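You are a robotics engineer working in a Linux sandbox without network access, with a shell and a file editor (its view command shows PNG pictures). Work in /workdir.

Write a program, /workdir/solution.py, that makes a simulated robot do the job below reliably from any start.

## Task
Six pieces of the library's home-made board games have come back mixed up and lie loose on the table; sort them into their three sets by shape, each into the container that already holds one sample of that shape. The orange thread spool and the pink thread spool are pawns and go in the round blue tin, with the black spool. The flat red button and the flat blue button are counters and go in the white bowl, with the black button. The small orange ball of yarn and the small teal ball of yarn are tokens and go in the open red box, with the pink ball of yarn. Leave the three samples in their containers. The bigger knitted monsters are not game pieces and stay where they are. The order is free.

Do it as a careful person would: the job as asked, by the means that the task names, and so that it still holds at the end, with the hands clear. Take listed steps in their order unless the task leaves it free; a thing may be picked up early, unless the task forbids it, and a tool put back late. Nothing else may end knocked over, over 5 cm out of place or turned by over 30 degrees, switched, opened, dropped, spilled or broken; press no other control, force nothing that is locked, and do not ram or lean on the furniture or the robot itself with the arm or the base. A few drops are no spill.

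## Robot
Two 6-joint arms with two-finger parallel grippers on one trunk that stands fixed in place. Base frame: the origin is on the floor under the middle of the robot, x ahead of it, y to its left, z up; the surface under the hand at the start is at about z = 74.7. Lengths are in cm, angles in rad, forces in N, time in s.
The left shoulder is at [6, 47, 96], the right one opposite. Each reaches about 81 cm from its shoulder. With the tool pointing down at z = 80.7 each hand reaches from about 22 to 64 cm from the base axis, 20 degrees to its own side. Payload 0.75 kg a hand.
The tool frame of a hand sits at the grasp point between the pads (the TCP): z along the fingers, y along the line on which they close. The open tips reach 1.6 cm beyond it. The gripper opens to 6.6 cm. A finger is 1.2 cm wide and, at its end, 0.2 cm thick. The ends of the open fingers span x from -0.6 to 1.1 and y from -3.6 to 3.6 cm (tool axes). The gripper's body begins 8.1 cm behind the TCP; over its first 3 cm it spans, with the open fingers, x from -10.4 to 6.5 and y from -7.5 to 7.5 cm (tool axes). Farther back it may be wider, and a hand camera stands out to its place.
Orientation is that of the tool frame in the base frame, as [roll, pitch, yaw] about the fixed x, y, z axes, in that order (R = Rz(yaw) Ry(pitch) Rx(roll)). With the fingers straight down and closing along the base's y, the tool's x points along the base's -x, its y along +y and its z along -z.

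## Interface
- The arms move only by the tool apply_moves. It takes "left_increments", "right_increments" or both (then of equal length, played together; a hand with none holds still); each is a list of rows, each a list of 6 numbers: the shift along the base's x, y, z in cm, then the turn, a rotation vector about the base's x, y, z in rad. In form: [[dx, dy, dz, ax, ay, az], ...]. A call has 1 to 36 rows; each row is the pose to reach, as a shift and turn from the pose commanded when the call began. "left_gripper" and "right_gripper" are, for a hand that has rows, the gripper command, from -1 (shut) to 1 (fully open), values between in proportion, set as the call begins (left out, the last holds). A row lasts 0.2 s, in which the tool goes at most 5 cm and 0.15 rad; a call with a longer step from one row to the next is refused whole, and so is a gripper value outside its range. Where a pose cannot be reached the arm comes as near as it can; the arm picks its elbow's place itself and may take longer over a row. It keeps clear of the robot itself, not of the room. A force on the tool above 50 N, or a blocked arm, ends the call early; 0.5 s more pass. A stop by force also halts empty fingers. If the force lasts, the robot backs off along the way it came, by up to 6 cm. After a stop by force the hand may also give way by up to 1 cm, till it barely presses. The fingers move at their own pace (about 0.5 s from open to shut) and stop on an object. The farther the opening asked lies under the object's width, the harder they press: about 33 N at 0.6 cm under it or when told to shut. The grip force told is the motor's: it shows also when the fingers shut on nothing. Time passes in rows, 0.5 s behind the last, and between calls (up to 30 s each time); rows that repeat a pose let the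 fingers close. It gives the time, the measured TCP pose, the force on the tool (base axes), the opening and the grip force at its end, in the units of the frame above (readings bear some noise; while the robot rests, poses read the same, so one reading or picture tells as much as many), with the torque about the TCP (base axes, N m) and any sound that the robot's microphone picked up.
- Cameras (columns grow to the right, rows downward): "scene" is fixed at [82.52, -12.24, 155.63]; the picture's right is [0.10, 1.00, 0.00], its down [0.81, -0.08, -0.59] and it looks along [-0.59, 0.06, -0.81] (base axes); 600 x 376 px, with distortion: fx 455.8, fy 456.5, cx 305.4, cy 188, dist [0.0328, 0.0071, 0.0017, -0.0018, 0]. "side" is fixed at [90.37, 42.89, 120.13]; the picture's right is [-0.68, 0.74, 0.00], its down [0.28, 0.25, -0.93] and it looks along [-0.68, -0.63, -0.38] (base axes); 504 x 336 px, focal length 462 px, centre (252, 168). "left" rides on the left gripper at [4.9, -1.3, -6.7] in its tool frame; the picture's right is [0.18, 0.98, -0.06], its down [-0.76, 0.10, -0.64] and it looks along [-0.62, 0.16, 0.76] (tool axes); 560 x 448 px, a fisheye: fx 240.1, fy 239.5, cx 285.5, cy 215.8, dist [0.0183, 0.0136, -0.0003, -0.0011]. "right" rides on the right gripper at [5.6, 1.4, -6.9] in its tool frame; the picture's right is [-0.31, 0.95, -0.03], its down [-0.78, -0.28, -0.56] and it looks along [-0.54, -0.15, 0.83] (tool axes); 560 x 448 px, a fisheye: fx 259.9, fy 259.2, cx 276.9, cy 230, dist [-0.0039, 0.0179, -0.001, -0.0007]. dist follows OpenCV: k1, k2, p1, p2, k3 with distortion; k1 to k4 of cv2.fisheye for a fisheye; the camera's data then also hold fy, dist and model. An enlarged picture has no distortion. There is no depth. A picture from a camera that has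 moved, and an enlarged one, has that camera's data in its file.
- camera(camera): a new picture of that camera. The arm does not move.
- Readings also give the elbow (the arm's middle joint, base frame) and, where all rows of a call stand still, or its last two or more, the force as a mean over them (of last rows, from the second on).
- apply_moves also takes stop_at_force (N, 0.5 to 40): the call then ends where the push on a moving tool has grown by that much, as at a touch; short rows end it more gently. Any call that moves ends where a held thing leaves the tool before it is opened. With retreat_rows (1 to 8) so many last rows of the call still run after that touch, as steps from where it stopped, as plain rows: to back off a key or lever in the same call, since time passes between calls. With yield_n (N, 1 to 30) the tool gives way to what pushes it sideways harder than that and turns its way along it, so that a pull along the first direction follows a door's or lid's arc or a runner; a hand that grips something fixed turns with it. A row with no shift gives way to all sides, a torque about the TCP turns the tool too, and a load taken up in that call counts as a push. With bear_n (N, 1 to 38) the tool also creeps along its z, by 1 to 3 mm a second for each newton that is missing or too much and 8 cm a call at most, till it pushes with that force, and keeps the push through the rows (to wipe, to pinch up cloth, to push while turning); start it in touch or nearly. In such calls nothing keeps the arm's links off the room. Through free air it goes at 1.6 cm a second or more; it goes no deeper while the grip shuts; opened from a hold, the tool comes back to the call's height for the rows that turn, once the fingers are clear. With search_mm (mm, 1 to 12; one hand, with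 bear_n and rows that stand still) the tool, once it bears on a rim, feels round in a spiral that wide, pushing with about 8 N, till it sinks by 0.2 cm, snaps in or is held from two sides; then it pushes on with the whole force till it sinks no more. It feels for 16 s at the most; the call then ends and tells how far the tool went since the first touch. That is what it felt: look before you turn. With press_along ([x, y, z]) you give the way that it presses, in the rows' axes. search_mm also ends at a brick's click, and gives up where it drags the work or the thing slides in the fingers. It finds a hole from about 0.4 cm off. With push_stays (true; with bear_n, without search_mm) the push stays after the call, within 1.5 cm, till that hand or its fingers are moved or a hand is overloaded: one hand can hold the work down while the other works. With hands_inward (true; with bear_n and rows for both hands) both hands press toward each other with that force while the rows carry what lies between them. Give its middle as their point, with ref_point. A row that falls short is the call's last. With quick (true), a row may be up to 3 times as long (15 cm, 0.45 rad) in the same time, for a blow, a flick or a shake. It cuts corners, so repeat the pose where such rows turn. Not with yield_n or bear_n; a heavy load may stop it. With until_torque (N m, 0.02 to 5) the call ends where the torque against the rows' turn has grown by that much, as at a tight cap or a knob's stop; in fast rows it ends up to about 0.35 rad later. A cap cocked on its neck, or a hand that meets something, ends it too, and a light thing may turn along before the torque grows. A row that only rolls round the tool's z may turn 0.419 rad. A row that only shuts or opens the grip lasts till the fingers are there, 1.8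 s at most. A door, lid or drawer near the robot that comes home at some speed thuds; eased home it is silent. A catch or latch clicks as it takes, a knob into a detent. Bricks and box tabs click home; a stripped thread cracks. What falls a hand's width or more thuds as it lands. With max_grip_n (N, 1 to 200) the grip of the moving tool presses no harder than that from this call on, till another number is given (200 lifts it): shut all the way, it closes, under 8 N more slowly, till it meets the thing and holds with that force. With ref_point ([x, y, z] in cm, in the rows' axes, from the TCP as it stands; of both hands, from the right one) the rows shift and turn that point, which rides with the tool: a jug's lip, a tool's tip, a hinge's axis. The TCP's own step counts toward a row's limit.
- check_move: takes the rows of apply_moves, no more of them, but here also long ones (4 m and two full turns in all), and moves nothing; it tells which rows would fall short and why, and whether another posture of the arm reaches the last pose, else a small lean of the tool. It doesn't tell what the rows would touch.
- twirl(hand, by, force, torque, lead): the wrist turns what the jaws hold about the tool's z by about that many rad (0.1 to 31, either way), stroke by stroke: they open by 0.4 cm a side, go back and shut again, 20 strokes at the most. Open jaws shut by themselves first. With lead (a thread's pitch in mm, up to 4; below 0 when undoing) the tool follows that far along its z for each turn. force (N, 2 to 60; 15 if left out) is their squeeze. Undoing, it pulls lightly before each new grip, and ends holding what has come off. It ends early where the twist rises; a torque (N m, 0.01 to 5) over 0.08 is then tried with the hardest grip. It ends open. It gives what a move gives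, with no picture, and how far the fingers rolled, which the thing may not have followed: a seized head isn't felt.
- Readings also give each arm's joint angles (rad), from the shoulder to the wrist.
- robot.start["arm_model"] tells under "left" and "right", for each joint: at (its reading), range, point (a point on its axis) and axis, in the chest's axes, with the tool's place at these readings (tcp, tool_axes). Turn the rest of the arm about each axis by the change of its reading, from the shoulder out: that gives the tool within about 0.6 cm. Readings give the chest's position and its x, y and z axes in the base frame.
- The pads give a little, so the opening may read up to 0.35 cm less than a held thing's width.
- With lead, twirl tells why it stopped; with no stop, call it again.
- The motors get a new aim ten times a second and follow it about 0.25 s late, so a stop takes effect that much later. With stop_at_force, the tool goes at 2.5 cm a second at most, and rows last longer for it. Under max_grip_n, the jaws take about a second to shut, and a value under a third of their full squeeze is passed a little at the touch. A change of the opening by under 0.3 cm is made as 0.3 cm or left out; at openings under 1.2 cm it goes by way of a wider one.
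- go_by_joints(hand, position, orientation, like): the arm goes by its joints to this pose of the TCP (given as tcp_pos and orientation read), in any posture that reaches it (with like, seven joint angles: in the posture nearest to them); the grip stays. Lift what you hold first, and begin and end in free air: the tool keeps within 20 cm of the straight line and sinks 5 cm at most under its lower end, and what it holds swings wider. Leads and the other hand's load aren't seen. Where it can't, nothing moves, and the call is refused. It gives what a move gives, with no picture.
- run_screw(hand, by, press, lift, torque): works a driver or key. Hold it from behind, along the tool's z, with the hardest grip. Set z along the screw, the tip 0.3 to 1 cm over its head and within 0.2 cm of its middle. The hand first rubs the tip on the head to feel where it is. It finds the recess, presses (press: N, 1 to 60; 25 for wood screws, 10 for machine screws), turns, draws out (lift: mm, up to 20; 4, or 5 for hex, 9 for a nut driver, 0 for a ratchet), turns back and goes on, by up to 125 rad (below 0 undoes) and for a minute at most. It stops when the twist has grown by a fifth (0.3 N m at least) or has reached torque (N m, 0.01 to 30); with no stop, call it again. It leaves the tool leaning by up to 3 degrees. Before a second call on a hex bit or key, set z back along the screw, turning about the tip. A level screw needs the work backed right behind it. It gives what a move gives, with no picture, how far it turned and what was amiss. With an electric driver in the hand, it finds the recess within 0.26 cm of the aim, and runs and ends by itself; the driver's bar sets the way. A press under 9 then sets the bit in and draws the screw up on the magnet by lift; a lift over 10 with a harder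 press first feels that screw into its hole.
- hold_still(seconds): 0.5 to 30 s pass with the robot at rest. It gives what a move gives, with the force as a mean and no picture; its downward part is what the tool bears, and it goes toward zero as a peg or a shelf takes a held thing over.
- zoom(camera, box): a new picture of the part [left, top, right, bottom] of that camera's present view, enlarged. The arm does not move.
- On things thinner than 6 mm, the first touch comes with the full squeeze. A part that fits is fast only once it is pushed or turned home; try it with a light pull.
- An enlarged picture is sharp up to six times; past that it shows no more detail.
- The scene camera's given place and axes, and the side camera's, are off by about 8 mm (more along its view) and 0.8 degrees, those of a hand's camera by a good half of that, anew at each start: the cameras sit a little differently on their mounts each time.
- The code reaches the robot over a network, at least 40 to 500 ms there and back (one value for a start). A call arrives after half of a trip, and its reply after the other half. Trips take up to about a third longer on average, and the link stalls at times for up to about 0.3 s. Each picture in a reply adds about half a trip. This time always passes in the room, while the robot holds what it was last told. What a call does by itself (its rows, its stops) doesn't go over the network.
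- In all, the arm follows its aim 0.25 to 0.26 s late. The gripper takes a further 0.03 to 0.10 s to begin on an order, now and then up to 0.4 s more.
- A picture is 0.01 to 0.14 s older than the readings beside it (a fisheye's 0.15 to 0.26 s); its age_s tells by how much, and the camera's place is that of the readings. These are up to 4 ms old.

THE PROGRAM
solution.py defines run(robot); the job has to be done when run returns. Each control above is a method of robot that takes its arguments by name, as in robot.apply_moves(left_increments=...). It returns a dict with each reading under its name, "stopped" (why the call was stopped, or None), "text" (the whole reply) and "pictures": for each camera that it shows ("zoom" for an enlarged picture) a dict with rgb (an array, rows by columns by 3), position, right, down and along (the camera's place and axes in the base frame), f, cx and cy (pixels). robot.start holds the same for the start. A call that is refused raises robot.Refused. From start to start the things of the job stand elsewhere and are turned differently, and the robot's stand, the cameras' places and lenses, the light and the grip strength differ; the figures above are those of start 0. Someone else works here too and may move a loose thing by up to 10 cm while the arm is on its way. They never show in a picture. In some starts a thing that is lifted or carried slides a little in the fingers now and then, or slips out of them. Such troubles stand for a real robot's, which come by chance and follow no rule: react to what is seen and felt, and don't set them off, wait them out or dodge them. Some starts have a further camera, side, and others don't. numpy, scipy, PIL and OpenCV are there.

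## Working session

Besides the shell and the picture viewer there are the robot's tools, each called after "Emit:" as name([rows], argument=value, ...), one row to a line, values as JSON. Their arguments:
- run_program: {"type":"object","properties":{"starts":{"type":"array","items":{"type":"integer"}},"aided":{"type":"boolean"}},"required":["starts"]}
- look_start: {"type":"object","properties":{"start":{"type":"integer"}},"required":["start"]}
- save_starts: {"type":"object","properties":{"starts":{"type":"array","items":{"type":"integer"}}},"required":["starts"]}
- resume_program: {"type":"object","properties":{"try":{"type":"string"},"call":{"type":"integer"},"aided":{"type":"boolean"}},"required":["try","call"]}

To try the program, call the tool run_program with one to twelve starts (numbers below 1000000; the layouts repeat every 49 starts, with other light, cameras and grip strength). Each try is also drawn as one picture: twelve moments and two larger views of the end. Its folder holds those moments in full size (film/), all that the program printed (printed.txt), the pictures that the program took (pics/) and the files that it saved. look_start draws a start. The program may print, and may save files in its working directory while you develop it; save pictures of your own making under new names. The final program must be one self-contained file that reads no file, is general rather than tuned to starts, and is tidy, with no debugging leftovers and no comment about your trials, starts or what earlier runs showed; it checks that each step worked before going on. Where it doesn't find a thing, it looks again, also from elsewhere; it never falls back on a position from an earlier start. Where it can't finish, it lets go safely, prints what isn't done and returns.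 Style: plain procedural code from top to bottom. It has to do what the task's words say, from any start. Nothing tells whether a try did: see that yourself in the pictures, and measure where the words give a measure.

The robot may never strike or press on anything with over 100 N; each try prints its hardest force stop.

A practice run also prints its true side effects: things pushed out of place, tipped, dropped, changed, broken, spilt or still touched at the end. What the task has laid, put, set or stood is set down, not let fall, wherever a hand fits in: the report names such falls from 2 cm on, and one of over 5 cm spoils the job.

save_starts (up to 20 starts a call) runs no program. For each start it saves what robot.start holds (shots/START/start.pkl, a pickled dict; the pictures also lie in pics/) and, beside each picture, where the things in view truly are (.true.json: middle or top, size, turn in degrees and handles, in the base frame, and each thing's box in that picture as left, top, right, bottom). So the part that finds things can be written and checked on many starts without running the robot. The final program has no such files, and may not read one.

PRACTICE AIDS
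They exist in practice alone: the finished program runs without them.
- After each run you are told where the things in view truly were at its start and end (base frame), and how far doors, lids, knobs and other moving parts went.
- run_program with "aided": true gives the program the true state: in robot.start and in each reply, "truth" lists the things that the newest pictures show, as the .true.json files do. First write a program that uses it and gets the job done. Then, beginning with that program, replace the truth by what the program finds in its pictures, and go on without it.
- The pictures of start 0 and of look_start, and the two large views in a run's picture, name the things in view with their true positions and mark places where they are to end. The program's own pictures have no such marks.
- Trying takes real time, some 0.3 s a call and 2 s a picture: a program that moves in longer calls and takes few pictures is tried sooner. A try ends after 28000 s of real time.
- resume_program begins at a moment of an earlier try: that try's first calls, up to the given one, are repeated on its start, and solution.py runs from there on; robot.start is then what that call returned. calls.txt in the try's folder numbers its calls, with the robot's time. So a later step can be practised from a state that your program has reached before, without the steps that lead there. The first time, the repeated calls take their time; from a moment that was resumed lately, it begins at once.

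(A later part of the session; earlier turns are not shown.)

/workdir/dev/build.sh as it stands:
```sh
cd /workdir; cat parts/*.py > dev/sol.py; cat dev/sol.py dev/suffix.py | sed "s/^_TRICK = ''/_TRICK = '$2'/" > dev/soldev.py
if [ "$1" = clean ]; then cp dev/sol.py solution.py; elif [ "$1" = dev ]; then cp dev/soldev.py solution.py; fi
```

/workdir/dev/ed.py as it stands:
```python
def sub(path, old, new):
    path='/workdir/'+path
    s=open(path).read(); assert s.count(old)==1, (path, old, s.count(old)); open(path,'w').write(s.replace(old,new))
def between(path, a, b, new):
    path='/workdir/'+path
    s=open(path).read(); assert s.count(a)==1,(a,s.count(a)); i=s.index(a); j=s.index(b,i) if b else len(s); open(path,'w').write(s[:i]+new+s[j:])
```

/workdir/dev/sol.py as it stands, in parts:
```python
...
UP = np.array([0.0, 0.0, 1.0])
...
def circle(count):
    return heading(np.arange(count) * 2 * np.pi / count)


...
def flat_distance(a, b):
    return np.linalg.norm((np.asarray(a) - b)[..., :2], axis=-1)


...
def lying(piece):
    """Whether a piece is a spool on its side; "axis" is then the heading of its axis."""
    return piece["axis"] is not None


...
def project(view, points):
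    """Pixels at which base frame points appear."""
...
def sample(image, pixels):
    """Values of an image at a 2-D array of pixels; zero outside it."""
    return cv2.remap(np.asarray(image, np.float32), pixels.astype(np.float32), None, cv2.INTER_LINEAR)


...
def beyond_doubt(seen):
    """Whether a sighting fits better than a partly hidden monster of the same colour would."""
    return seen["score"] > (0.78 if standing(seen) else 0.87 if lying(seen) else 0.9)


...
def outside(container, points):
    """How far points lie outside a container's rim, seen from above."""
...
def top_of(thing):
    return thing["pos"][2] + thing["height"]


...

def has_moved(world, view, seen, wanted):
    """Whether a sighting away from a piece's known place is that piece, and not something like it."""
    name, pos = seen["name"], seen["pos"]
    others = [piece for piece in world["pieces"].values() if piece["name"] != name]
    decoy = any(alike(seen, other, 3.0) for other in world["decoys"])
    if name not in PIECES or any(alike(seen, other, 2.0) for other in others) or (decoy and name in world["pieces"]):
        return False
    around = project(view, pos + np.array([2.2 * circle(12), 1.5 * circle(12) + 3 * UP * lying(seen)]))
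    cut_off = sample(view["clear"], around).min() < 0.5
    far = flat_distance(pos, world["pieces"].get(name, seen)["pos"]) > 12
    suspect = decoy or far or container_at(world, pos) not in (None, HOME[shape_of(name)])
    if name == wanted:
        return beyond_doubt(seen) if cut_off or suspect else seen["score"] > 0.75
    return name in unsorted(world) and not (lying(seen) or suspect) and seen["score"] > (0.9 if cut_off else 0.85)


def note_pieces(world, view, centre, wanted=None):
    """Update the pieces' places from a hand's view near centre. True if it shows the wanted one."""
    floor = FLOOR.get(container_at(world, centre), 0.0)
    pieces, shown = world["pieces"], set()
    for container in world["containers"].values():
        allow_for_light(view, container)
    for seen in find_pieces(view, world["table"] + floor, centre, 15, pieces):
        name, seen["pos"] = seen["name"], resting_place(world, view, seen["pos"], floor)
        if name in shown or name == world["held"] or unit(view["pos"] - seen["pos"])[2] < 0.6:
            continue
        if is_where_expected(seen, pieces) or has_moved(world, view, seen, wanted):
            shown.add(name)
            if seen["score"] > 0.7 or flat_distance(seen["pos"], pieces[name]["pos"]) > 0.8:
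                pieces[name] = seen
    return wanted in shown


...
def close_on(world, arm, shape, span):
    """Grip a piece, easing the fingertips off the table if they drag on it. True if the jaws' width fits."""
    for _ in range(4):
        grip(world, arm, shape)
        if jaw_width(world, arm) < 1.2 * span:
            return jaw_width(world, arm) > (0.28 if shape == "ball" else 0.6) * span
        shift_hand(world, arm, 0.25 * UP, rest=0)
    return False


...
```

View /tmp/m.png

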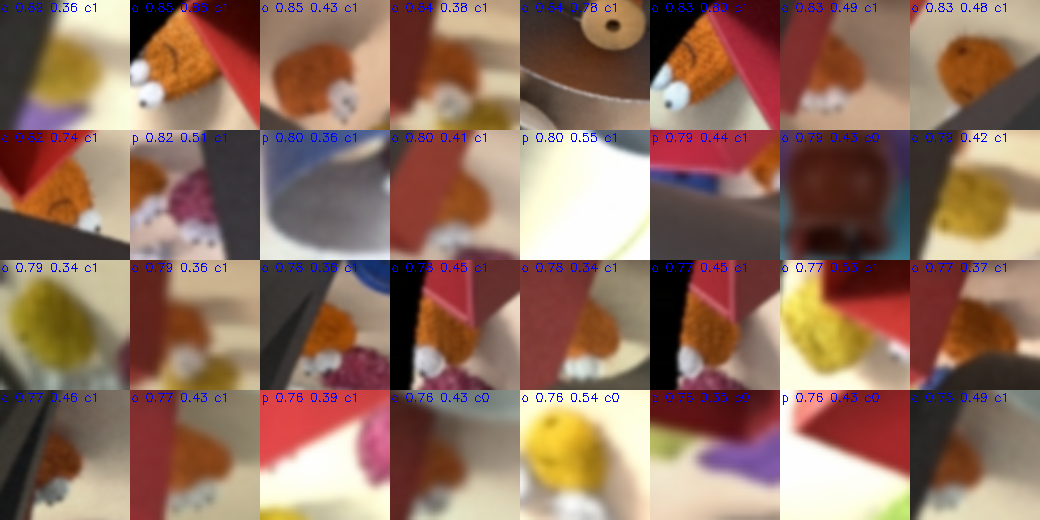

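```bash
cd /workdir && python - <<'E'
import sys; sys.path.insert(0,'dev')
from ed import sub
sub('parts/g_act.py','(0.28 if shape == "ball" else 0.6) * span','(0.28 if shape == "ball" else 0.45) * span')
sub('parts/e_look.py','''def has_moved(world, view, seen, wanted):''','''def behind_container(world, view, points):
    """Whether the line of sight to any of the points passes through a container."""
    rays = np.linspace(points, view["pos"], 30)
    return any(((outside(container, rays) < 0) & (rays[..., 2] < top_of(container))).any()
               for container in world["containers"].values())


def has_moved(world, view, seen, wanted):''')
sub('parts/e_look.py','''    around = project(view, pos + np.array([2.2 * circle(12), 1.5 * circle(12) + 3 * UP * lying(seen)]))
    cut_off = sample(view["clear"], around).min() < 0.5
''','''    around = pos + np.array([2.2 * circle(12), 1.5 * circle(12) + 3 * UP * lying(seen)])
    cut_off = sample(view["clear"], project(view, around)).min() < 0.5
''')
sub('parts/e_look.py','''    if name == wanted:
        return beyond_doubt(seen) if cut_off or suspect else seen["score"] > 0.75
''','''    if name == wanted:
        doubtful = cut_off or (suspect and (not lying(seen) or behind_container(world, view, around)))
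        return beyond_doubt(seen) if doubtful else seen["score"] > 0.75
''')
sub('parts/e_look.py','''            if seen["score"] > 0.7 or flat_distance(seen["pos"], pieces[name]["pos"]) > 0.8:
''','''            if seen["score"] > 0.7 or (not lying(seen) and flat_distance(seen["pos"], pieces[name]["pos"]) > 0.8):
''')
E
sh dev/build.sh dev "topple resurvey"; awk 'length>120' dev/sol.py; python -c "import solution"
```

```text
(no output)
```

Emit:
run_program(starts=[301,756], aided=true)

```text
start 301: the program ran to its end; ended at 605 s after 360 calls; force stops 0; side effects: none; picture: runs/019_start301/film.png
truly, at the start (base frame, cm): thread spool middle [38.4, 12.7, 76.0], turned -161.0 degrees; biscuit tin middle [54.5, 11.8, 77.3], turned -91.0 degrees; thread spool middle [37.2, -8.9, 76.0], turned 60.0 degrees; button middle [40.1, -15.0, 74.2], turned 34.0 degrees; bead bowl middle [56.1, -6.3, 76.2], turned -91.0 degrees; button middle [39.5, 1.3, 74.2], turned 52.0 degrees; yarn oddment middle [45.9, -8.7, 75.5]; gift box middle [53.7, -23.2, 78.9], turned -91.0 degrees; yarn oddment middle [45.0, -0.9, 75.5]; yarn oddment middle [53.7, -23.2, 75.7]; thread spool middle [54.5, 11.8, 76.3], turned -91.0 degrees; button middle [56.1, -6.3, 75.0], turned -91.0 degrees; three-eyed monster topper middle [68.8, -29.4, 76.1], turned -71.0 degrees; eyeless monster topper middle [66.1, -40.4, 75.6], turned -69.0 degrees
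truly, at the end (base frame, cm): thread spool middle [58.2, 11.0, 75.6], turned -105.0 degrees; biscuit tin middle [54.2, 12.0, 77.3], turned -91.0 degrees; thread spool middle [53.1, 10.2, 75.6], turned -98.0 degrees; button middle [56.3, -6.2, 75.3], turned 39.0 degrees; bead bowl middle [56.1, -6.3, 76.2], turned -91.0 degrees; button middle [56.4, -6.2, 75.7], turned 26.0 degrees; yarn oddment middle [57.6, -23.6, 75.7]; gift box middle [53.7, -23.2, 78.9], turned -91.0 degrees; yarn oddment middle [53.5, -19.5, 75.7]; counter reset button middle [66.1, 45.9, 90.4], slid to -0.0 (shut 0.0, open 0.4); knitted eye middle [59.7, -58.8, 75.4], turned -89.0 degrees; knitted eye middle [59.8, -63.1, 75.4], turned -39.0 degrees; yarn oddment middle [53.7, -23.2, 75.7]; knitted eye middle [63.5, -58.8, 75.4], turned 61.0 degrees; knitted square middle [65.2, -49.9, 74.3], its own corners [[61.4, -44.5, 74.5], [61.9, -54.6, 74.3], [68.8, -55.2, 74.3], [68.3, -45.2, 74.3]], 100% lying open; needle ring middle [73.9, 47.8, 89.2], turned to 0.0 degrees (shut 0.0, open 360.0)
truly, parts that move: counter reset button slides from 0 (shut) to 4 (open) mm: -0 at the start, -0 to -0 on the way, -0 at the end; needle ring turns from 0 (shut) to 360 (open) degrees: 0 at the start, 0 to 0 on the way, 0 at the end; knitting mill crank turns from 0 (shut) to 360 (open) degrees: 0 at the start, 0 to 0 on the way, 0 at the end; row counter button slides from 0 (shut) to 4 (open) mm: -0 at the start, -0 to -0 on the way, -0 at the end

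start 756: the program ran to its end; ended at 613 s after 340 calls; force stops 0; side effects: none; picture: runs/019_start756/film.png
truly, at the start (base frame, cm): thread spool middle [34.4, -4.0, 77.7], turned -122.0 degrees; biscuit tin middle [50.0, 11.4, 78.5], turned -93.0 degrees; thread spool middle [36.8, -16.9, 77.7], turned 31.0 degrees; button middle [32.3, -18.5, 75.5], turned 14.0 degrees; bead bowl middle [51.1, -6.7, 77.6], turned -93.0 degrees; button middle [38.1, 10.8, 75.5], turned 131.0 degrees; yarn oddment middle [42.1, -8.2, 76.8]; gift box middle [48.2, -23.5, 79.9], turned -93.0 degrees; yarn oddment middle [40.9, -0.4, 76.8]; thread spool middle [50.0, 11.4, 78.0], turned -93.0 degrees; button middle [51.1, -6.7, 76.3], turned -93.0 degrees; yarn oddment middle [48.2, -23.5, 77.0]; three-eyed monster topper middle [59.9, -26.5, 77.4], turned -42.0 degrees
truly, at the end (base frame, cm): thread spool middle [52.6, 9.3, 77.1], turned -133.0 degrees; biscuit tin middle [49.9, 12.3, 78.5], turned -91.0 degrees; thread spool middle [46.7, 15.3, 77.1], turned -140.0 degrees; button middle [51.3, -6.3, 76.7], turned 27.0 degrees; bead bowl middle [51.1, -6.7, 77.6], turned -93.0 degrees; button middle [51.4, -6.5, 77.0], turned 80.0 degrees; yarn oddment middle [51.3, -24.2, 77.0]; gift box middle [48.2, -23.5, 79.9], turned -93.0 degrees; yarn oddment middle [47.9, -20.0, 77.1]; knitted square middle [58.9, -50.6, 75.7], its own corners [[55.2, -45.1, 75.8], [55.4, -55.1, 75.6], [62.3, -56.0, 75.6], [62.1, -46.0, 75.7]], 100% lying open; knitted eye middle [56.8, -60.2, 76.7], turned -93.0 degrees; yarn oddment middle [48.2, -23.5, 77.0]; knitted eye middle [56.6, -64.5, 76.7], turned -43.0 degrees; needle ring middle [70.4, 46.9,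 90.5], turned to 0.0 degrees (shut 0.0, open 360.0); eyeless monster topper middle [61.9, -39.5, 76.9], turned -145.0 degrees; knitting mill crank middle [69.8, 35.5, 92.2], turned to 0.0 degrees (shut 0.0, open 360.0)
truly, parts that move: needle ring turns from 0 (shut) to 360 (open) degrees: 0 at the start, 0 to 0 on the way, 0 at the end; knitting mill crank turns from 0 (shut) to 360 (open) degrees: 0 at the start, 0 to 0 on the way, 0 at the end; row counter button slides from 0 (shut) to 4 (open) mm: -0 at the start, -0 to -0 on the way, -0 at the end; counter reset button slides from 0 (shut) to 4 (open) mm: -0 at the start, -0 to -0 on the way, -0 at the end
```

```bash
cd /workdir && cut -c1-200 runs/019_start756/printed.txt | grep -v '^ *$' | sed -n '20,200p' | grep -n -A14 "spool.*->" | head -90
```

```text
6:#112 transfer t=213 left orange spool[36.35 -3.26 76.43] LYING 0.35 0.99 -> tin
7-   grasp [36.65 -3.15 75.81] yaw 0.35 lean 0.48 w 5.3 gap 2.79
8-   release [53.57  8.11 76.41] yaw -0.79 lean 0.48 w 3.9 gap 0.62 drop 0.3
9-  #115 note_pieces orange spool[36.37 -3.29 76.43] LYING 0.52 0.98
10-  #117 note_pieces orange spool[36.46 -3.26 76.43] LYING 0.35 0.98
11-  #120 settle True 3 miss [-0.01  0.25 -0.46] [ 0.71  0.21 -0.03]
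12-  #121 pick True width 1.61 at [36.79 -2.86 75.34]
13-  #125 locate_container tin True [50.34 11.34 74.98] size 7.18 yaw 0.00 score 0.49
14-  #137 touch_down True h 0.73 F [14.5, -10.7, 3.2]
15-  #140 set_down True [53.57  8.11 76.41] yaw -0.79 lean 0.48 w 3.9 gap 0.62 drop 0.3
16-  #142 note_pieces orange spool[52.87  9.32 76.73] LYING 2.44 0.94
17-#142 transfer t=279 right orange ball[42.42 -8.34 76.43] 0.99 -> box
18-   grasp [42.42 -8.34 75.68] yaw 0.18 lean 0.00 w 5.6 gap 1.70
19-   release [ 51.86 -23.78  77.01] yaw -0.05 lean 0.24 w 3.9 gap 1.02 drop 1.1
20-  #147 note_pieces orange ball[42.23 -8.23 76.43] 0.99
--
48:#214 transfer t=412 right pink spool[ 39.24 -17.27  76.43] LYING 2.97 0.79 -> [39.79 -0.01 74.98]
49-   grasp [ 39.33 -17.28  75.74] yaw -0.17 lean 0.12 w 5.3 gap 1.53
50-   release [39.83  0.06 76.04] yaw 1.05 lean 0.12 w 4.9 gap 3.00 drop 0.3
51-  #217 note_pieces pink spool[ 39.14 -17.23  76.43] LYING 2.97 0.99
52-  #219 note_pieces pink spool[ 39.11 -17.26  76.43] LYING 2.97 0.82
53-  #222 pick True width 1.61 at [ 39.27 -17.27  75.65]
54-  #226 note_pieces False
55-  #238 touch_down True h 0.64 F [-13.0, -19.2, 5.2]
56-  #241 set_down True [39.83  0.06 76.04] yaw 1.05 lean 0.12 w 4.9 gap 3.00 drop 0.3
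57-  #243 note_pieces pink spool[39.62  0.06 76.43] LYING 1.05 0.98
58:#243 transfer t=458 left pink spool[39.62  0.06 76.43] LYING 1.05 0.98 -> tin
59-   grasp [39.62  0.06 75.73] yaw -2.09 lean 0.00 w 5.3 gap 3.00
60-   release [47.69 13.99 76.73] yaw -0.79 lean 0.00 w 3.9 gap 0.35 drop 0.7
61-  #249 note_pieces pink spool[39.71  0.17 76.43] LYING 1.05 0.99
62-  #252 note_pieces pink spool[39.6   0.07 76.43] LYING 1.05 0.96
63-  #254 pick True width 1.61 at [39.75 -0.02 75.73]
64-  #258 locate_container tin True [50.19 12.29 74.98] size 7.18 yaw 0.00 score 0.60
65-  #265 set_down True [47.54 14.94 76.73] yaw -0.79 lean 0.00 w 3.9 gap 0.35 drop 0.7
66-  #267 note_pieces pink spool[47.03 15.21 76.73] LYING 2.27 0.85
67-#267 transfer t=505 left blue button[38.37 10.85 75.16] 0.85 -> [39.79 -0.01 74.98]
68-   grasp [38.38 10.84 75.06] yaw -0.07 lean 0.12 w 4.6 gap 2.41
69-   release [39.8  -0.02 75.36] yaw -0.79 lean 0.12 w 4.2 gap 3.00 drop 0.3
70-  #270 note_pieces blue button[38.31 10.76 75.16] 1.00
71-  #272 note_pieces blue button[38.33 10.77 75.16] 1.00
72-  #274 note_pieces blue button[38.32 10.79 75.16] 1.00
```

View /workdir/runs/019_start756/film.png

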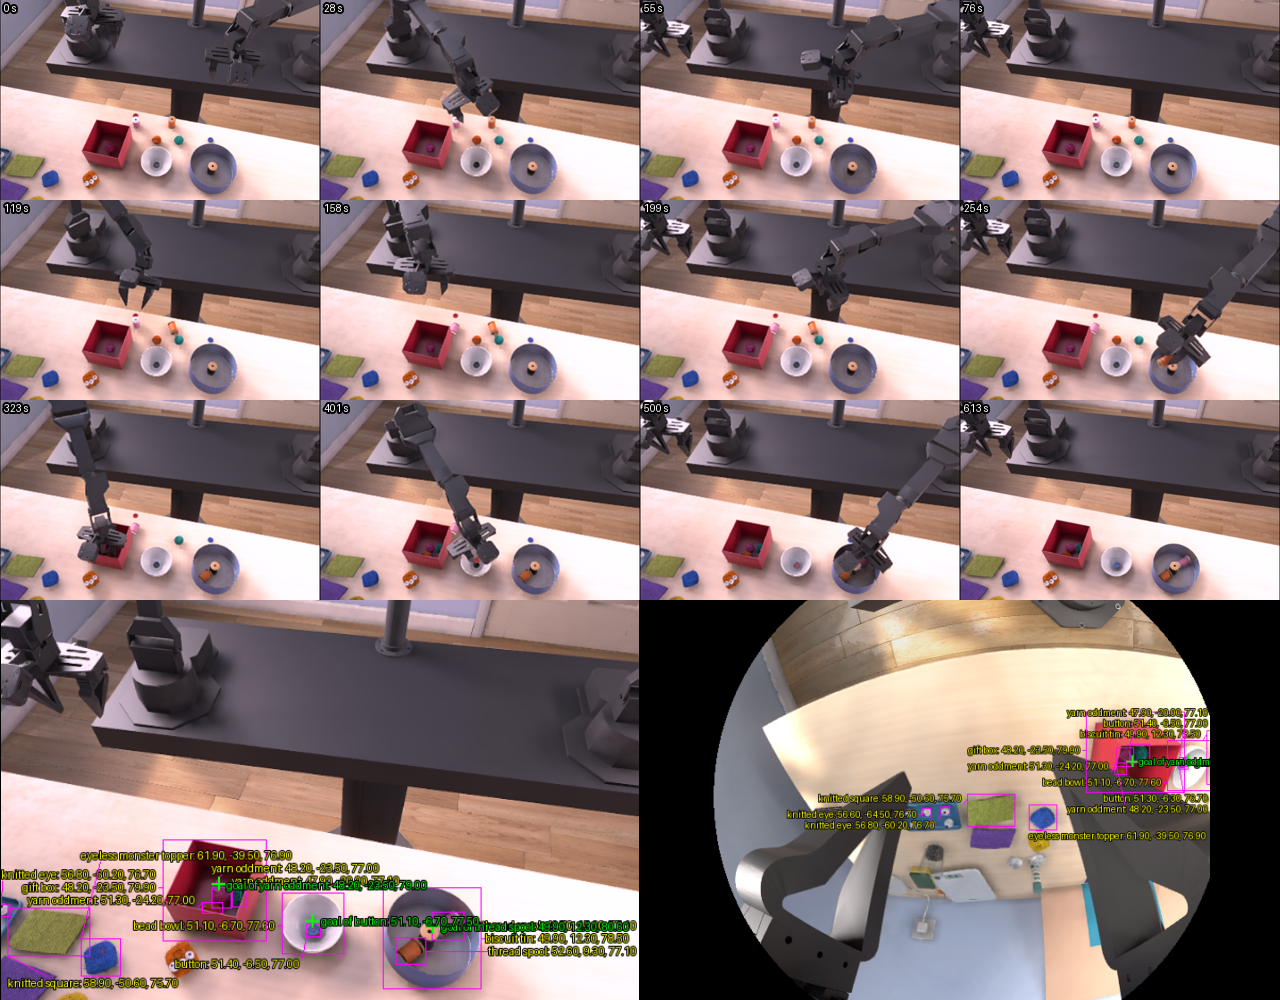

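```bash
cd /workdir && sh dev/build.sh dev && grep -n "^_TRICK" solution.py; cat dev/odd.sh; python -c "
import numpy as np
r=np.random.default_rng(2024)
L=r.permutation(33)[:24]
print([int(l+49*r.integers(100,20000)) for l in L])"
```

```text
1276:_TRICK = ''
for r in /workdir/runs/$1*; do echo "== $(basename $r) $(grep -c 'transfer t' $r/printed.txt) transfers"; grep -E "!!|pick False|search_|settle False|set_down False|touch_down False|has_moved True|sorted|slipped|confirm|Trace|Error|locate_container [a-z]* False" $r/printed.txt | sed 's/hand out of reach, approached as far as the arm can/OOR/' | cut -c1-130; done
[586845, 341443, 322128, 131235, 206103, 752571, 436621, 810328, 276036, 707854, 858056, 813824, 212721, 363536, 272321, 784745, 791958, 436764, 266574, 68165, 266289, 151777, 74016, 768181]
```

Emit:
run_program(starts=[586845,341443,322128,131235,206103,752571,436621,810328])

```text
start 586845: the program ran to its end; ended at 410 s after 265 calls; force stops 0; side effects: none; picture: runs/020_start586845/film.png
truly, at the start (base frame, cm): thread spool middle [34.4, -4.0, 77.7], turned -122.0 degrees; biscuit tin middle [50.0, 11.4, 78.5], turned -93.0 degrees; thread spool middle [36.8, -16.9, 77.7], turned 31.0 degrees; button middle [32.3, -18.5, 75.5], turned 14.0 degrees; bead bowl middle [51.1, -6.7, 77.6], turned -93.0 degrees; button middle [38.1, 10.8, 75.5], turned 131.0 degrees; yarn oddment middle [42.1, -8.2, 76.8]; gift box middle [48.2, -23.5, 79.9], turned -93.0 degrees; yarn oddment middle [40.9, -0.4, 76.8]; thread spool middle [50.0, 11.4, 78.0], turned -93.0 degrees; yarn oddment middle [48.2, -23.5, 77.0]; button middle [51.1, -6.7, 76.3], turned -93.0 degrees
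truly, at the end (base frame, cm): thread spool middle [53.1, 8.3, 78.0], turned -106.0 degrees; biscuit tin middle [50.0, 11.4, 78.5], turned -93.0 degrees; thread spool middle [52.6, 14.2, 78.0], turned -169.0 degrees; button middle [51.0, -6.6, 76.7], turned 43.0 degrees; bead bowl middle [51.1, -6.7, 77.6], turned -93.0 degrees; button middle [51.2, -6.8, 77.0], turned 82.0 degrees; yarn oddment middle [51.9, -23.5, 77.0]; gift box middle [48.2, -23.5, 79.9], turned -93.0 degrees; yarn oddment middle [48.1, -19.8, 77.0]; counter reset button middle [62.6, 45.2, 91.7], slid to -0.0 (shut 0.0, open 0.4); knitted square middle [58.9, -50.6, 75.7], its own corners [[55.2, -45.1, 75.8], [55.4, -55.1, 75.6], [62.3, -56.0, 75.6], [62.1, -46.0, 75.7]], 100% lying open; knitted eye middle [56.8, -60.2, 76.7], turned -93.0 degrees; yarn oddment middle [48.2, -23.5, 77.0]; needle ring middle [70.4, 46.9, 90.5], turned to 0.0 degrees (shut 0.0, open 360.0); knitted eye middle [56.6, -64.5, 76.7], turned -43.0 degrees; eyeless monster topper middle [61.9, -39.5, 76.9], turned -145.0 degrees
truly, parts that move: counter reset button slides from 0 (shut) to 4 (open) mm: -0 at the start, -0 to -0 on the way, -0 at the end; needle ring turns from 0 (shut) to 360 (open) degrees: 0 at the start, 0 to 0 on the way, 0 at the end; knitting mill crank turns from 0 (shut) to 360 (open) degrees: 0 at the start, 0 to 0 on the way, 0 at the end; row counter button slides from 0 (shut) to 4 (open) mm: -0 at the start, -0 to -0 on the way, -0 at the end

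start 341443: the program ran to its end; ended at 335 s after 178 calls; force stops 0; side effects: none; picture: runs/020_start341443/film.png
truly, at the start (base frame, cm): thread spool middle [57.4, -42.9, 77.9], turned 110.0 degrees; biscuit tin middle [62.1, -56.5, 79.3], turned -134.0 degrees; thread spool middle [40.1, -54.9, 77.9], turned -6.0 degrees; button middle [25.1, -71.8, 76.0], turned 38.0 degrees; bead bowl middle [51.1, -70.9, 78.0], turned -134.0 degrees; button middle [50.0, -45.0, 76.0], turned -55.0 degrees; yarn oddment middle [31.6, -72.9, 77.3]; gift box middle [38.0, -81.9, 80.3], turned -134.0 degrees; yarn oddment middle [37.0, -60.1, 77.3]
truly, at the end (base frame, cm): thread spool middle [66.6, -57.6, 78.3], turned 120.0 degrees; biscuit tin middle [62.1, -56.5, 79.3], turned -134.0 degrees; thread spool middle [58.1, -55.5, 78.3], turned -52.0 degrees; button middle [51.4, -71.0, 77.1], turned 121.0 degrees; bead bowl middle [51.1, -70.9, 78.0], turned -134.0 degrees; button middle [51.1, -70.9, 77.5], turned -81.0 degrees; yarn oddment middle [40.8, -84.6, 77.4]; gift box middle [38.0, -81.9, 80.3], turned -134.0 degrees; yarn oddment middle [35.3, -84.1, 77.4]; thread spool middle [62.1, -56.5, 78.3], turned -134.0 degrees; button middle [51.1, -71.0, 76.7], turned -134.0 degrees; yarn oddment middle [38.0, -81.9, 77.4]
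truly, parts that move: row counter button slides from 0 (shut) to 4 (open) mm: -0 at the start, -0 to -0 on the way, -0 at the end; knitting mill crank turns from 0 (shut) to 360 (open) degrees: 0 at the start, 0 to 0 on the way, 0 at the end; needle ring turns from 0 (shut) to 360 (open) degrees: 0 at the start, 0 to 0 on the way, 0 at the end

start 322128: the program ran to its end; ended at 323 s after 201 calls; force stops 0; side effects: none; picture: runs/020_start322128/film.png
truly, at the start (base frame, cm): thread spool middle [36.6, 6.2, 76.4], turned 149.0 degrees; biscuit tin middle [51.8, 9.3, 77.6], turned -96.0 degrees; thread spool middle [37.9, -1.6, 76.4], turned 38.0 degrees; button middle [32.9, -31.8, 74.5], turned -18.0 degrees; bead bowl middle [51.9, -8.8, 76.5], turned -96.0 degrees; button middle [36.5, 3.1, 74.5], turned 84.0 degrees; yarn oddment middle [38.5, -22.0, 75.8]; gift box middle [48.1, -25.5, 78.9], turned -96.0 degrees; yarn oddment middle [37.7, -8.9, 75.8]; thread spool middle [51.8, 9.3, 76.7], turned -96.0 degrees; button middle [51.9, -8.8, 75.3], turned -96.0 degrees; yarn oddment middle [48.1, -25.5, 76.0]
truly, at the end (base frame, cm): thread spool middle [55.2, 6.2, 76.7], turned -175.0 degrees; biscuit tin middle [51.8, 9.3, 77.6], turned -96.0 degrees; thread spool middle [49.2, 11.7, 76.7], turned 49.0 degrees; button middle [52.2, -8.9, 75.6], turned -6.0 degrees; bead bowl middle [51.9, -8.8, 76.5], turned -96.0 degrees; button middle [52.3, -8.8, 76.0], turned 70.0 degrees; yarn oddment middle [51.7, -26.1, 76.0]; gift box middle [48.1, -25.5, 78.9], turned -96.0 degrees; yarn oddment middle [48.4, -21.5, 76.0]; eyeless monster topper middle [55.7, -38.5, 75.9], turned -54.0 degrees; yarn oddment middle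 [48.1, -25.5, 76.0]; knitted square middle [57.4, -53.1, 74.6], its own corners [[54.1, -47.4, 74.8], [53.7, -57.4, 74.6], [60.5, -58.7, 74.6], [60.9, -48.6, 74.6]], 100% lying open; knitted eye middle [54.7, -62.8, 75.6], turned -96.0 degrees; knitted eye middle [54.3, -66.9, 75.8], turned -46.0 degrees; knitted eye middle [58.9, -63.2, 75.8], turned 54.0 degrees; eye tray middle [56.3, -67.1, 75.0], turned -96.0 degrees
truly, parts that move: needle ring turns from 0 (shut) to 360 (open) degrees: 0 at the start, 0 to 0 on the way, 0 at the end; knitting mill crank turns from 0 (shut) to 360 (open) degrees: 0 at the start, 0 to 0 on the way, 0 at the end; row counter button slides from 0 (shut) to 4 (open) mm: -0 at the start, -0 to -0 on the way, -0 at the end; counter reset button slides from 0 (shut) to 4 (open) mm: -0 at the start, -0 to -0 on the way, -0 at the end

start 131235: the program ran to its end; ended at 459 s after 264 calls; force stops 0; side effects: none; picture: runs/020_start131235/film.png
truly, at the start (base frame, cm): thread spool middle [37.9, 30.4, 76.7], turned 56.0 degrees; biscuit tin middle [49.6, 21.7, 77.9], turned -86.0 degrees; thread spool middle [36.4, 2.3, 76.7], turned 34.0 degrees; button middle [42.6, -22.9, 74.8], turned 145.0 degrees; bead bowl middle [52.8, 3.9, 76.8], turned -86.0 degrees; button middle [34.0, 7.3, 74.8], turned -166.0 degrees; yarn oddment middle [41.7, -3.9, 76.0]; gift box middle [51.9, -13.2, 79.5], turned -86.0 degrees; yarn oddment middle [38.1, 15.6, 76.0]; thread spool middle [49.6, 21.7, 77.0], turned -86.0 degrees; yarn oddment middle [51.9, -13.2, 76.2]; button middle [52.8, 3.9, 75.5], turned -86.0 degrees; knitting mill crank middle [66.4, 48.0, 91.4], turned to 0.0 degrees (shut 0.0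, open 360.0); row counter button middle [65.9, 30.1, 77.0], slid to -0.0 (shut 0.0, open 0.4); row counter middle [66.9, 30.2, 75.7], turned -84.0 degrees; yarn strand middle [69.1, 15.3, 74.7]
truly, at the end (base frame, cm): thread spool middle [53.6, 19.7, 77.0], turned 112.0 degrees; biscuit tin middle [49.6, 21.7, 77.9], turned -86.0 degrees; thread spool middle [46.8, 18.1, 77.0], turned -29.0 degrees; button middle [52.6, 3.8, 76.3], turned -112.0 degrees; bead bowl middle [52.8, 3.9, 76.8], turned -86.0 degrees; button middle [52.8, 4.1, 75.9], turned -154.0 degrees; yarn oddment middle [56.0, -13.1, 76.2]; gift box middle [51.9, -13.2, 79.5], turned -86.0 degrees; yarn oddment middle [51.7, -9.3, 76.2]; knitting mill crank middle [66.4, 48.0, 91.4], turned to 0.0 degrees (shut 0.0, open 360.0); thread spool middle [49.6, 21.7, 77.0], turned -86.0 degrees; rubber stamp middle [61.2, -65.0, 78.5], turned 52.0 degrees; knitted eye middle [65.0, -53.0, 76.1], turned -64.0 degrees; knitted square middle [65.7, -38.8, 74.9], its own corners [[61.4, -33.8, 75.0], [62.7, -43.7, 74.9], [69.7, -43.8, 74.9], [68.3, -33.9, 74.9]], 100% lying open; knitted eye middle [66.7, -56.5, 76.0], turned -14.0 degrees; knitted eye middle [68.3, -51.4, 76.1], turned 86.0 degrees
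truly, parts that move: knitting mill crank turns from 0 (shut) to 360 (open) degrees: 0 at the start, 0 to 0 on the way, 0 at the end; row counter button slides from 0 (shut) to 4 (open) mm: -0 at the start, -0 to -0 on the way, -0 at the end; needle ring turns from 0 (shut) to 360 (open) degrees: 0 at the start, 0 to 0 on the way, 0 at the end; counter reset button slides from 0 (shut) to 4 (open) mm: -0 at the start, -0 to -0 on the way, -0 at the end

start 206103: the program ran to its end; ended at 310 s after 194 calls; force stops 0; side effects: none; picture: runs/020_start206103/film.png
truly, at the start (base frame, cm): thread spool middle [36.1, 11.9, 77.0], turned 70.0 degrees; biscuit tin middle [48.6, 13.2, 78.2], turned -92.0 degrees; thread spool middle [31.9, -7.5, 77.0], turned 122.0 degrees; button middle [33.1, -22.7, 75.0], turned -66.0 degrees; bead bowl middle [49.9, -4.8, 77.0], turned -92.0 degrees; button middle [35.1, -0.3, 75.0], turned 178.0 degrees; yarn oddment middle [31.9, -13.9, 76.3]; gift box middle [47.2, -21.7, 79.5], turned -92.0 degrees; yarn oddment middle [31.9, -0.9, 76.3]; thread spool middle [48.6, 13.2, 77.3], turned -92.0 degrees; button middle [49.9, -4.8, 75.8], turned -92.0 degrees; yarn oddment middle [47.2, -21.7, 76.5]; row counter button middle [60.1, 22.1, 77.3], slid to -0.0 (shut 0.0, open 0.4); row counter middle [60.7, 21.3, 75.9], turned -144.0 degrees
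truly, at the end (base frame, cm): thread spool middle [51.2, 10.3, 77.3], turned 46.0 degrees; biscuit tin middle [48.6, 13.2, 78.2], turned -92.0 degrees; thread spool middle [51.2, 16.1, 77.3], turned -128.0 degrees; button middle [49.3, -5.2, 76.1], turned -49.0 degrees; bead bowl middle [49.9, -4.8, 77.0], turned -92.0 degrees; button middle [51.4, -4.3, 76.0], turned 164.0 degrees; yarn oddment middle [50.9, -22.1, 76.5]; gift box middle [47.2, -21.7, 79.5], turned -92.0 degrees; yarn oddment middle [47.3, -17.8, 76.5]; knitted eye middle [52.9, -58.9, 76.2], turned -83.0 degrees; knitted eye middle [53.4, -62.8, 76.3], turned -33.0 degrees; knitted square middle [58.2, -48.6, 75.2], its own corners [[54.5, -43.2, 75.3], [54.8, -53.2, 75.1], [61.7, -54.0, 75.1], [61.4, -44.0, 75.1]], 100% lying open; knitted eye middle [57.2, -58.3, 76.2], turned 67.0 degrees; needle ring middle [68.6, 49.0, 90.0], turned to 0.0 degrees (shut 0.0, open 360.0); knitting mill crank middle [68.1, 37.6, 91.6], turned to 0.0 degrees (shut 0.0, open 360.0); eye tray middle [55.5, -62.5, 75.6], turned -83.0 degrees
truly, parts that move: row counter button slides from 0 (shut) to 4 (open) mm: -0 at the start, -0 to -0 on the way, -0 at the end; counter reset button slides from 0 (shut) to 4 (open) mm: -0 at the start, -0 to -0 on the way, -0 at the end; needle ring turns from 0 (shut) to 360 (open) degrees: 0 at the start, 0 to 0 on the way, 0 at the end; knitting mill crank turns from 0 (shut) to 360 (open) degrees: 0 at the start, 0 to 0 on the way, 0 at the end

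start 752571: the program ran to its end; ended at 315 s after 203 calls; force stops 0; side effects: none; picture: runs/020_start752571/film.png
truly, at the start (base frame, cm): thread spool middle [32.1, 14.5, 77.7], turned 79.0 degrees; biscuit tin middle [47.2, 9.9, 78.8], turned -96.0 degrees; thread spool middle [33.0, -7.6, 77.7], turned 165.0 degrees; button middle [38.1, -10.4, 75.9], turned 180.0 degrees; bead bowl middle [47.2, -8.2, 77.9], turned -96.0 degrees; button middle [32.0, 3.4, 75.9], turned -159.0 degrees; yarn oddment middle [28.4, -16.0, 77.1]; gift box middle [43.3, -24.8, 80.3], turned -96.0 degrees; yarn oddment middle [32.9, -1.0, 77.1]; yarn oddment middle [43.3, -24.8, 77.3]; thread spool middle [47.2, 9.9, 78.0], turned -96.0 degrees; button middle [47.2, -8.2, 76.6], turned -96.0 degrees; eyeless monster topper middle [49.1, -38.7, 77.2], turned -105.0 degrees; three-eyed monster topper middle [54.4, -32.1, 77.8], turned -93.0 degrees; row counter button middle [60.6, 19.1, 78.1], slid to -0.0 (shut 0.0, open 0.4); row counter middle [61.6, 19.0, 76.8], turned -97.0 degrees
truly, at the end (base frame, cm): thread spool middle [50.4, 6.6, 78.0], turned 142.0 degrees; biscuit tin middle [47.2, 9.9, 78.8], turned -96.0 degrees; thread spool middle [49.3, 14.1, 78.0], turned -11.0 degrees; button middle [47.4, -8.1, 77.0], turned -112.0 degrees; bead bowl middle [47.2, -8.1, 77.9], turned -96.0 degrees; button middle [47.8, -7.9, 77.4], turned -179.0 degrees; yarn oddment middle [46.4, -25.4, 77.3]; gift box middle [43.3, -24.8, 80.3], turned -96.0 degrees; yarn oddment middle [43.6, -20.8, 77.3]; counter reset button middle [61.7, 42.9, 92.0], slid to -0.0 (shut 0.0, open 0.4); eyeless monster topper middle [49.1, -38.7, 77.2], turned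 -105.0 degrees; knitted square middle [52.5, -52.5, 76.0], its own corners [[49.1, -46.7, 76.1], [48.7, -56.8, 75.9], [55.5, -58.1, 75.9], [55.9, -48.0, 76.0]], 100% lying open; knitted eye middle [48.7, -62.0, 77.0], turned -124.0 degrees; knitted eye middle [46.6, -65.2, 77.1], turned -74.0 degrees; knitted eye middle [44.4, -68.4, 77.0], turned -24.0 degrees; yarn oddment middle [43.2, -24.9, 77.3]
truly, parts that move: row counter button slides from 0 (shut) to 4 (open) mm: -0 at the start, -0 to -0 on the way, -0 at the end; counter reset button slides from 0 (shut) to 4 (open) mm: -0 at the start, -0 to -0 on the way, -0 at the end; needle ring turns from 0 (shut) to 360 (open) degrees: 0 at the start, 0 to 0 on the way, 0 at the end; knitting mill crank turns from 0 (shut) to 360 (open) degrees: 0 at the start, 0 to 0 on the way, 0 at the end

start 436621: the program ran to its end; ended at 367 s after 217 calls; force stops 0; side effects: none; picture: runs/020_start436621/film.png
truly, at the start (base frame, cm): thread spool middle [37.5, 14.4, 77.2], turned -86.0 degrees; biscuit tin middle [49.1, 18.1, 78.6], turned -93.0 degrees; thread spool middle [41.2, 1.7, 77.2], turned -159.0 degrees; button middle [33.9, -17.3, 75.2], turned 159.0 degrees; bead bowl middle [50.1, 0.0, 77.3], turned -93.0 degrees; button middle [36.4, -3.2, 75.2], turned -61.0 degrees; yarn oddment middle [36.2, 9.7, 76.5]; gift box middle [47.2, -16.8, 79.5], turned -93.0 degrees; yarn oddment middle [37.5, -9.3, 76.5]; yarn oddment middle [47.2, -16.8, 76.7]; button middle [50.1, 0.0, 76.0], turned -93.0 degrees; thread spool middle [49.1, 18.1, 77.5], turned -93.0 degrees; three-eyed monster topper middle [60.8, -17.5, 77.1], turned -26.0 degrees; eyeless monster topper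 middle [58.3, -29.2, 76.6], turned -117.0 degrees
truly, at the end (base frame, cm): thread spool middle [52.3, 16.4, 77.5], turned -158.0 degrees; biscuit tin middle [49.1, 18.1, 78.6], turned -93.0 degrees; thread spool middle [45.6, 20.1, 77.5], turned -93.0 degrees; button middle [50.6, 0.1, 76.4], turned -176.0 degrees; bead bowl middle [50.1, 0.0, 77.3], turned -93.0 degrees; button middle [49.9, -0.3, 76.7], turned -89.0 degrees; yarn oddment middle [50.9, -17.2, 76.7]; gift box middle [47.2, -16.8, 79.5], turned -93.0 degrees; yarn oddment middle [47.3, -12.9, 76.7]; counter reset button middle [61.8, 51.9, 91.4], slid to -0.0 (shut 0.0, open 0.4); knitted eye middle [53.7, -53.3, 76.4], turned -96.0 degrees; knitted eye middle [53.3, -57.2, 76.4], turned -46.0 degrees; knitted eye middle [52.9, -61.1, 76.4], turned 4.0 degrees; knitted eye middle [57.5, -53.7, 76.4], turned 54.0 degrees; eye tray middle [55.2, -57.4, 75.8], turned -96.0 degrees; knitted square middle [57.8, -43.9, 75.3], its own corners [[54.2, -38.4, 75.5], [54.3, -48.4, 75.3], [61.2, -49.3, 75.3], [61.1, -39.3, 75.3]], 100% lying open
truly, parts that move: counter reset button slides from 0 (shut) to 4 (open) mm: -0 at the start, -0 to -0 on the way, -0 at the end; knitting mill crank turns from 0 (shut) to 360 (open) degrees: 0 at the start, 0 to 0 on the way, 0 at the end; needle ring turns from 0 (shut) to 360 (open) degrees: 0 at the start, 0 to 0 on the way, 0 at the end; row counter button slides from 0 (shut) to 4 (open) mm: -0 at the start, -0 to -0 on the way, -0 at the end

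start 810328: the program ran to its end; ended at 274 s after 168 calls; force stops 0; side effects: none; picture: runs/020_start810328/film.png
truly, at the start (base frame, cm): thread spool middle [56.5, -40.6, 78.2], turned 75.0 degrees; biscuit tin middle [61.9, -53.1, 79.5], turned -136.0 degrees; thread spool middle [45.0, -58.4, 78.2], turned -98.0 degrees; button middle [20.2, -69.8, 76.1], turned -62.0 degrees; bead bowl middle [50.2, -66.9, 78.1], turned -136.0 degrees; button middle [34.0, -57.5, 76.1], turned 64.0 degrees; yarn oddment middle [37.6, -60.2, 77.4]; gift box middle [36.5, -77.2, 80.5], turned -136.0 degrees; yarn oddment middle [39.9, -54.9, 77.4]; thread spool middle [61.9, -53.1, 78.5], turned -136.0 degrees; button middle [50.2, -66.9, 76.9], turned -136.0 degrees
truly, at the end (base frame, cm): thread spool middle [66.3, -53.1, 78.5], turned 112.0 degrees; biscuit tin middle [61.9, -53.1, 79.5], turned -136.0 degrees; thread spool middle [61.8, -57.4, 78.5], turned -152.0 degrees; button middle [50.4, -67.1, 77.3], turned -26.0 degrees; bead bowl middle [50.2, -66.9, 78.1], turned -136.0 degrees; button middle [50.4, -66.9, 77.6], turned 54.0 degrees; yarn oddment middle [39.0, -80.2, 77.6]; gift box middle [36.5, -77.2, 80.5], turned -136.0 degrees; yarn oddment middle [39.3, -74.2, 77.6]; thread spool middle [61.9, -53.1, 78.5], turned -136.0 degrees; yarn oddment middle [36.5, -77.2, 77.6]
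truly, parts that move: row counter button slides from 0 (shut) to 4 (open) mm: -0 at the start, -0 to -0 on the way, -0 at the end; knitting mill crank turns from 0 (shut) to 360 (open) degrees: 0 at the start, 0 to 0 on the way, 0 at the end; needle ring turns from 0 (shut) to 360 (open) degrees: 0 at the start, 0 to 0 on the way, 0 at the end
```

```bash
cd /workdir && sh dev/odd.sh 020
```

```text
== 020_start131235 8 transfers
All six pieces are sorted.
== 020_start206103 6 transfers
All six pieces are sorted.
== 020_start322128 6 transfers
All six pieces are sorted.
== 020_start341443 7 transfers
#118 search_piece red button [ 26.03 -72.02  75.42]
  #125 has_moved True red button [ 20.43 -79.61  75.42] 0.87 None
  #125 search_piece True
  #125 pick False width 6.60 at [ 24.82 -73.61  91.56]
All six pieces are sorted.
== 020_start436621 7 transfers
#76 search_piece pink spool [41.24  1.2  76.89]
  #89 has_moved True pink spool [34.47  4.62 77.04] 0.98 None
  #89 search_piece True
  #89 pick False width 6.61 at [41.16 13.79 90.29]
#140 search_piece orange ball [ 50.46 -17.26  76.54]
  #143 search_piece True
All six pieces are sorted.
== 020_start586845 8 transfers
All six pieces are sorted.
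== 020_start752571 7 transfers
  #75 has_moved True pink spool [29.37 -6.11 77.88] 0.98 None
  #75 pick False width 5.34 at [33.18 -7.72 85.5 ]
All six pieces are sorted.
== 020_start810328 6 transfers
All six pieces are sorted.
```

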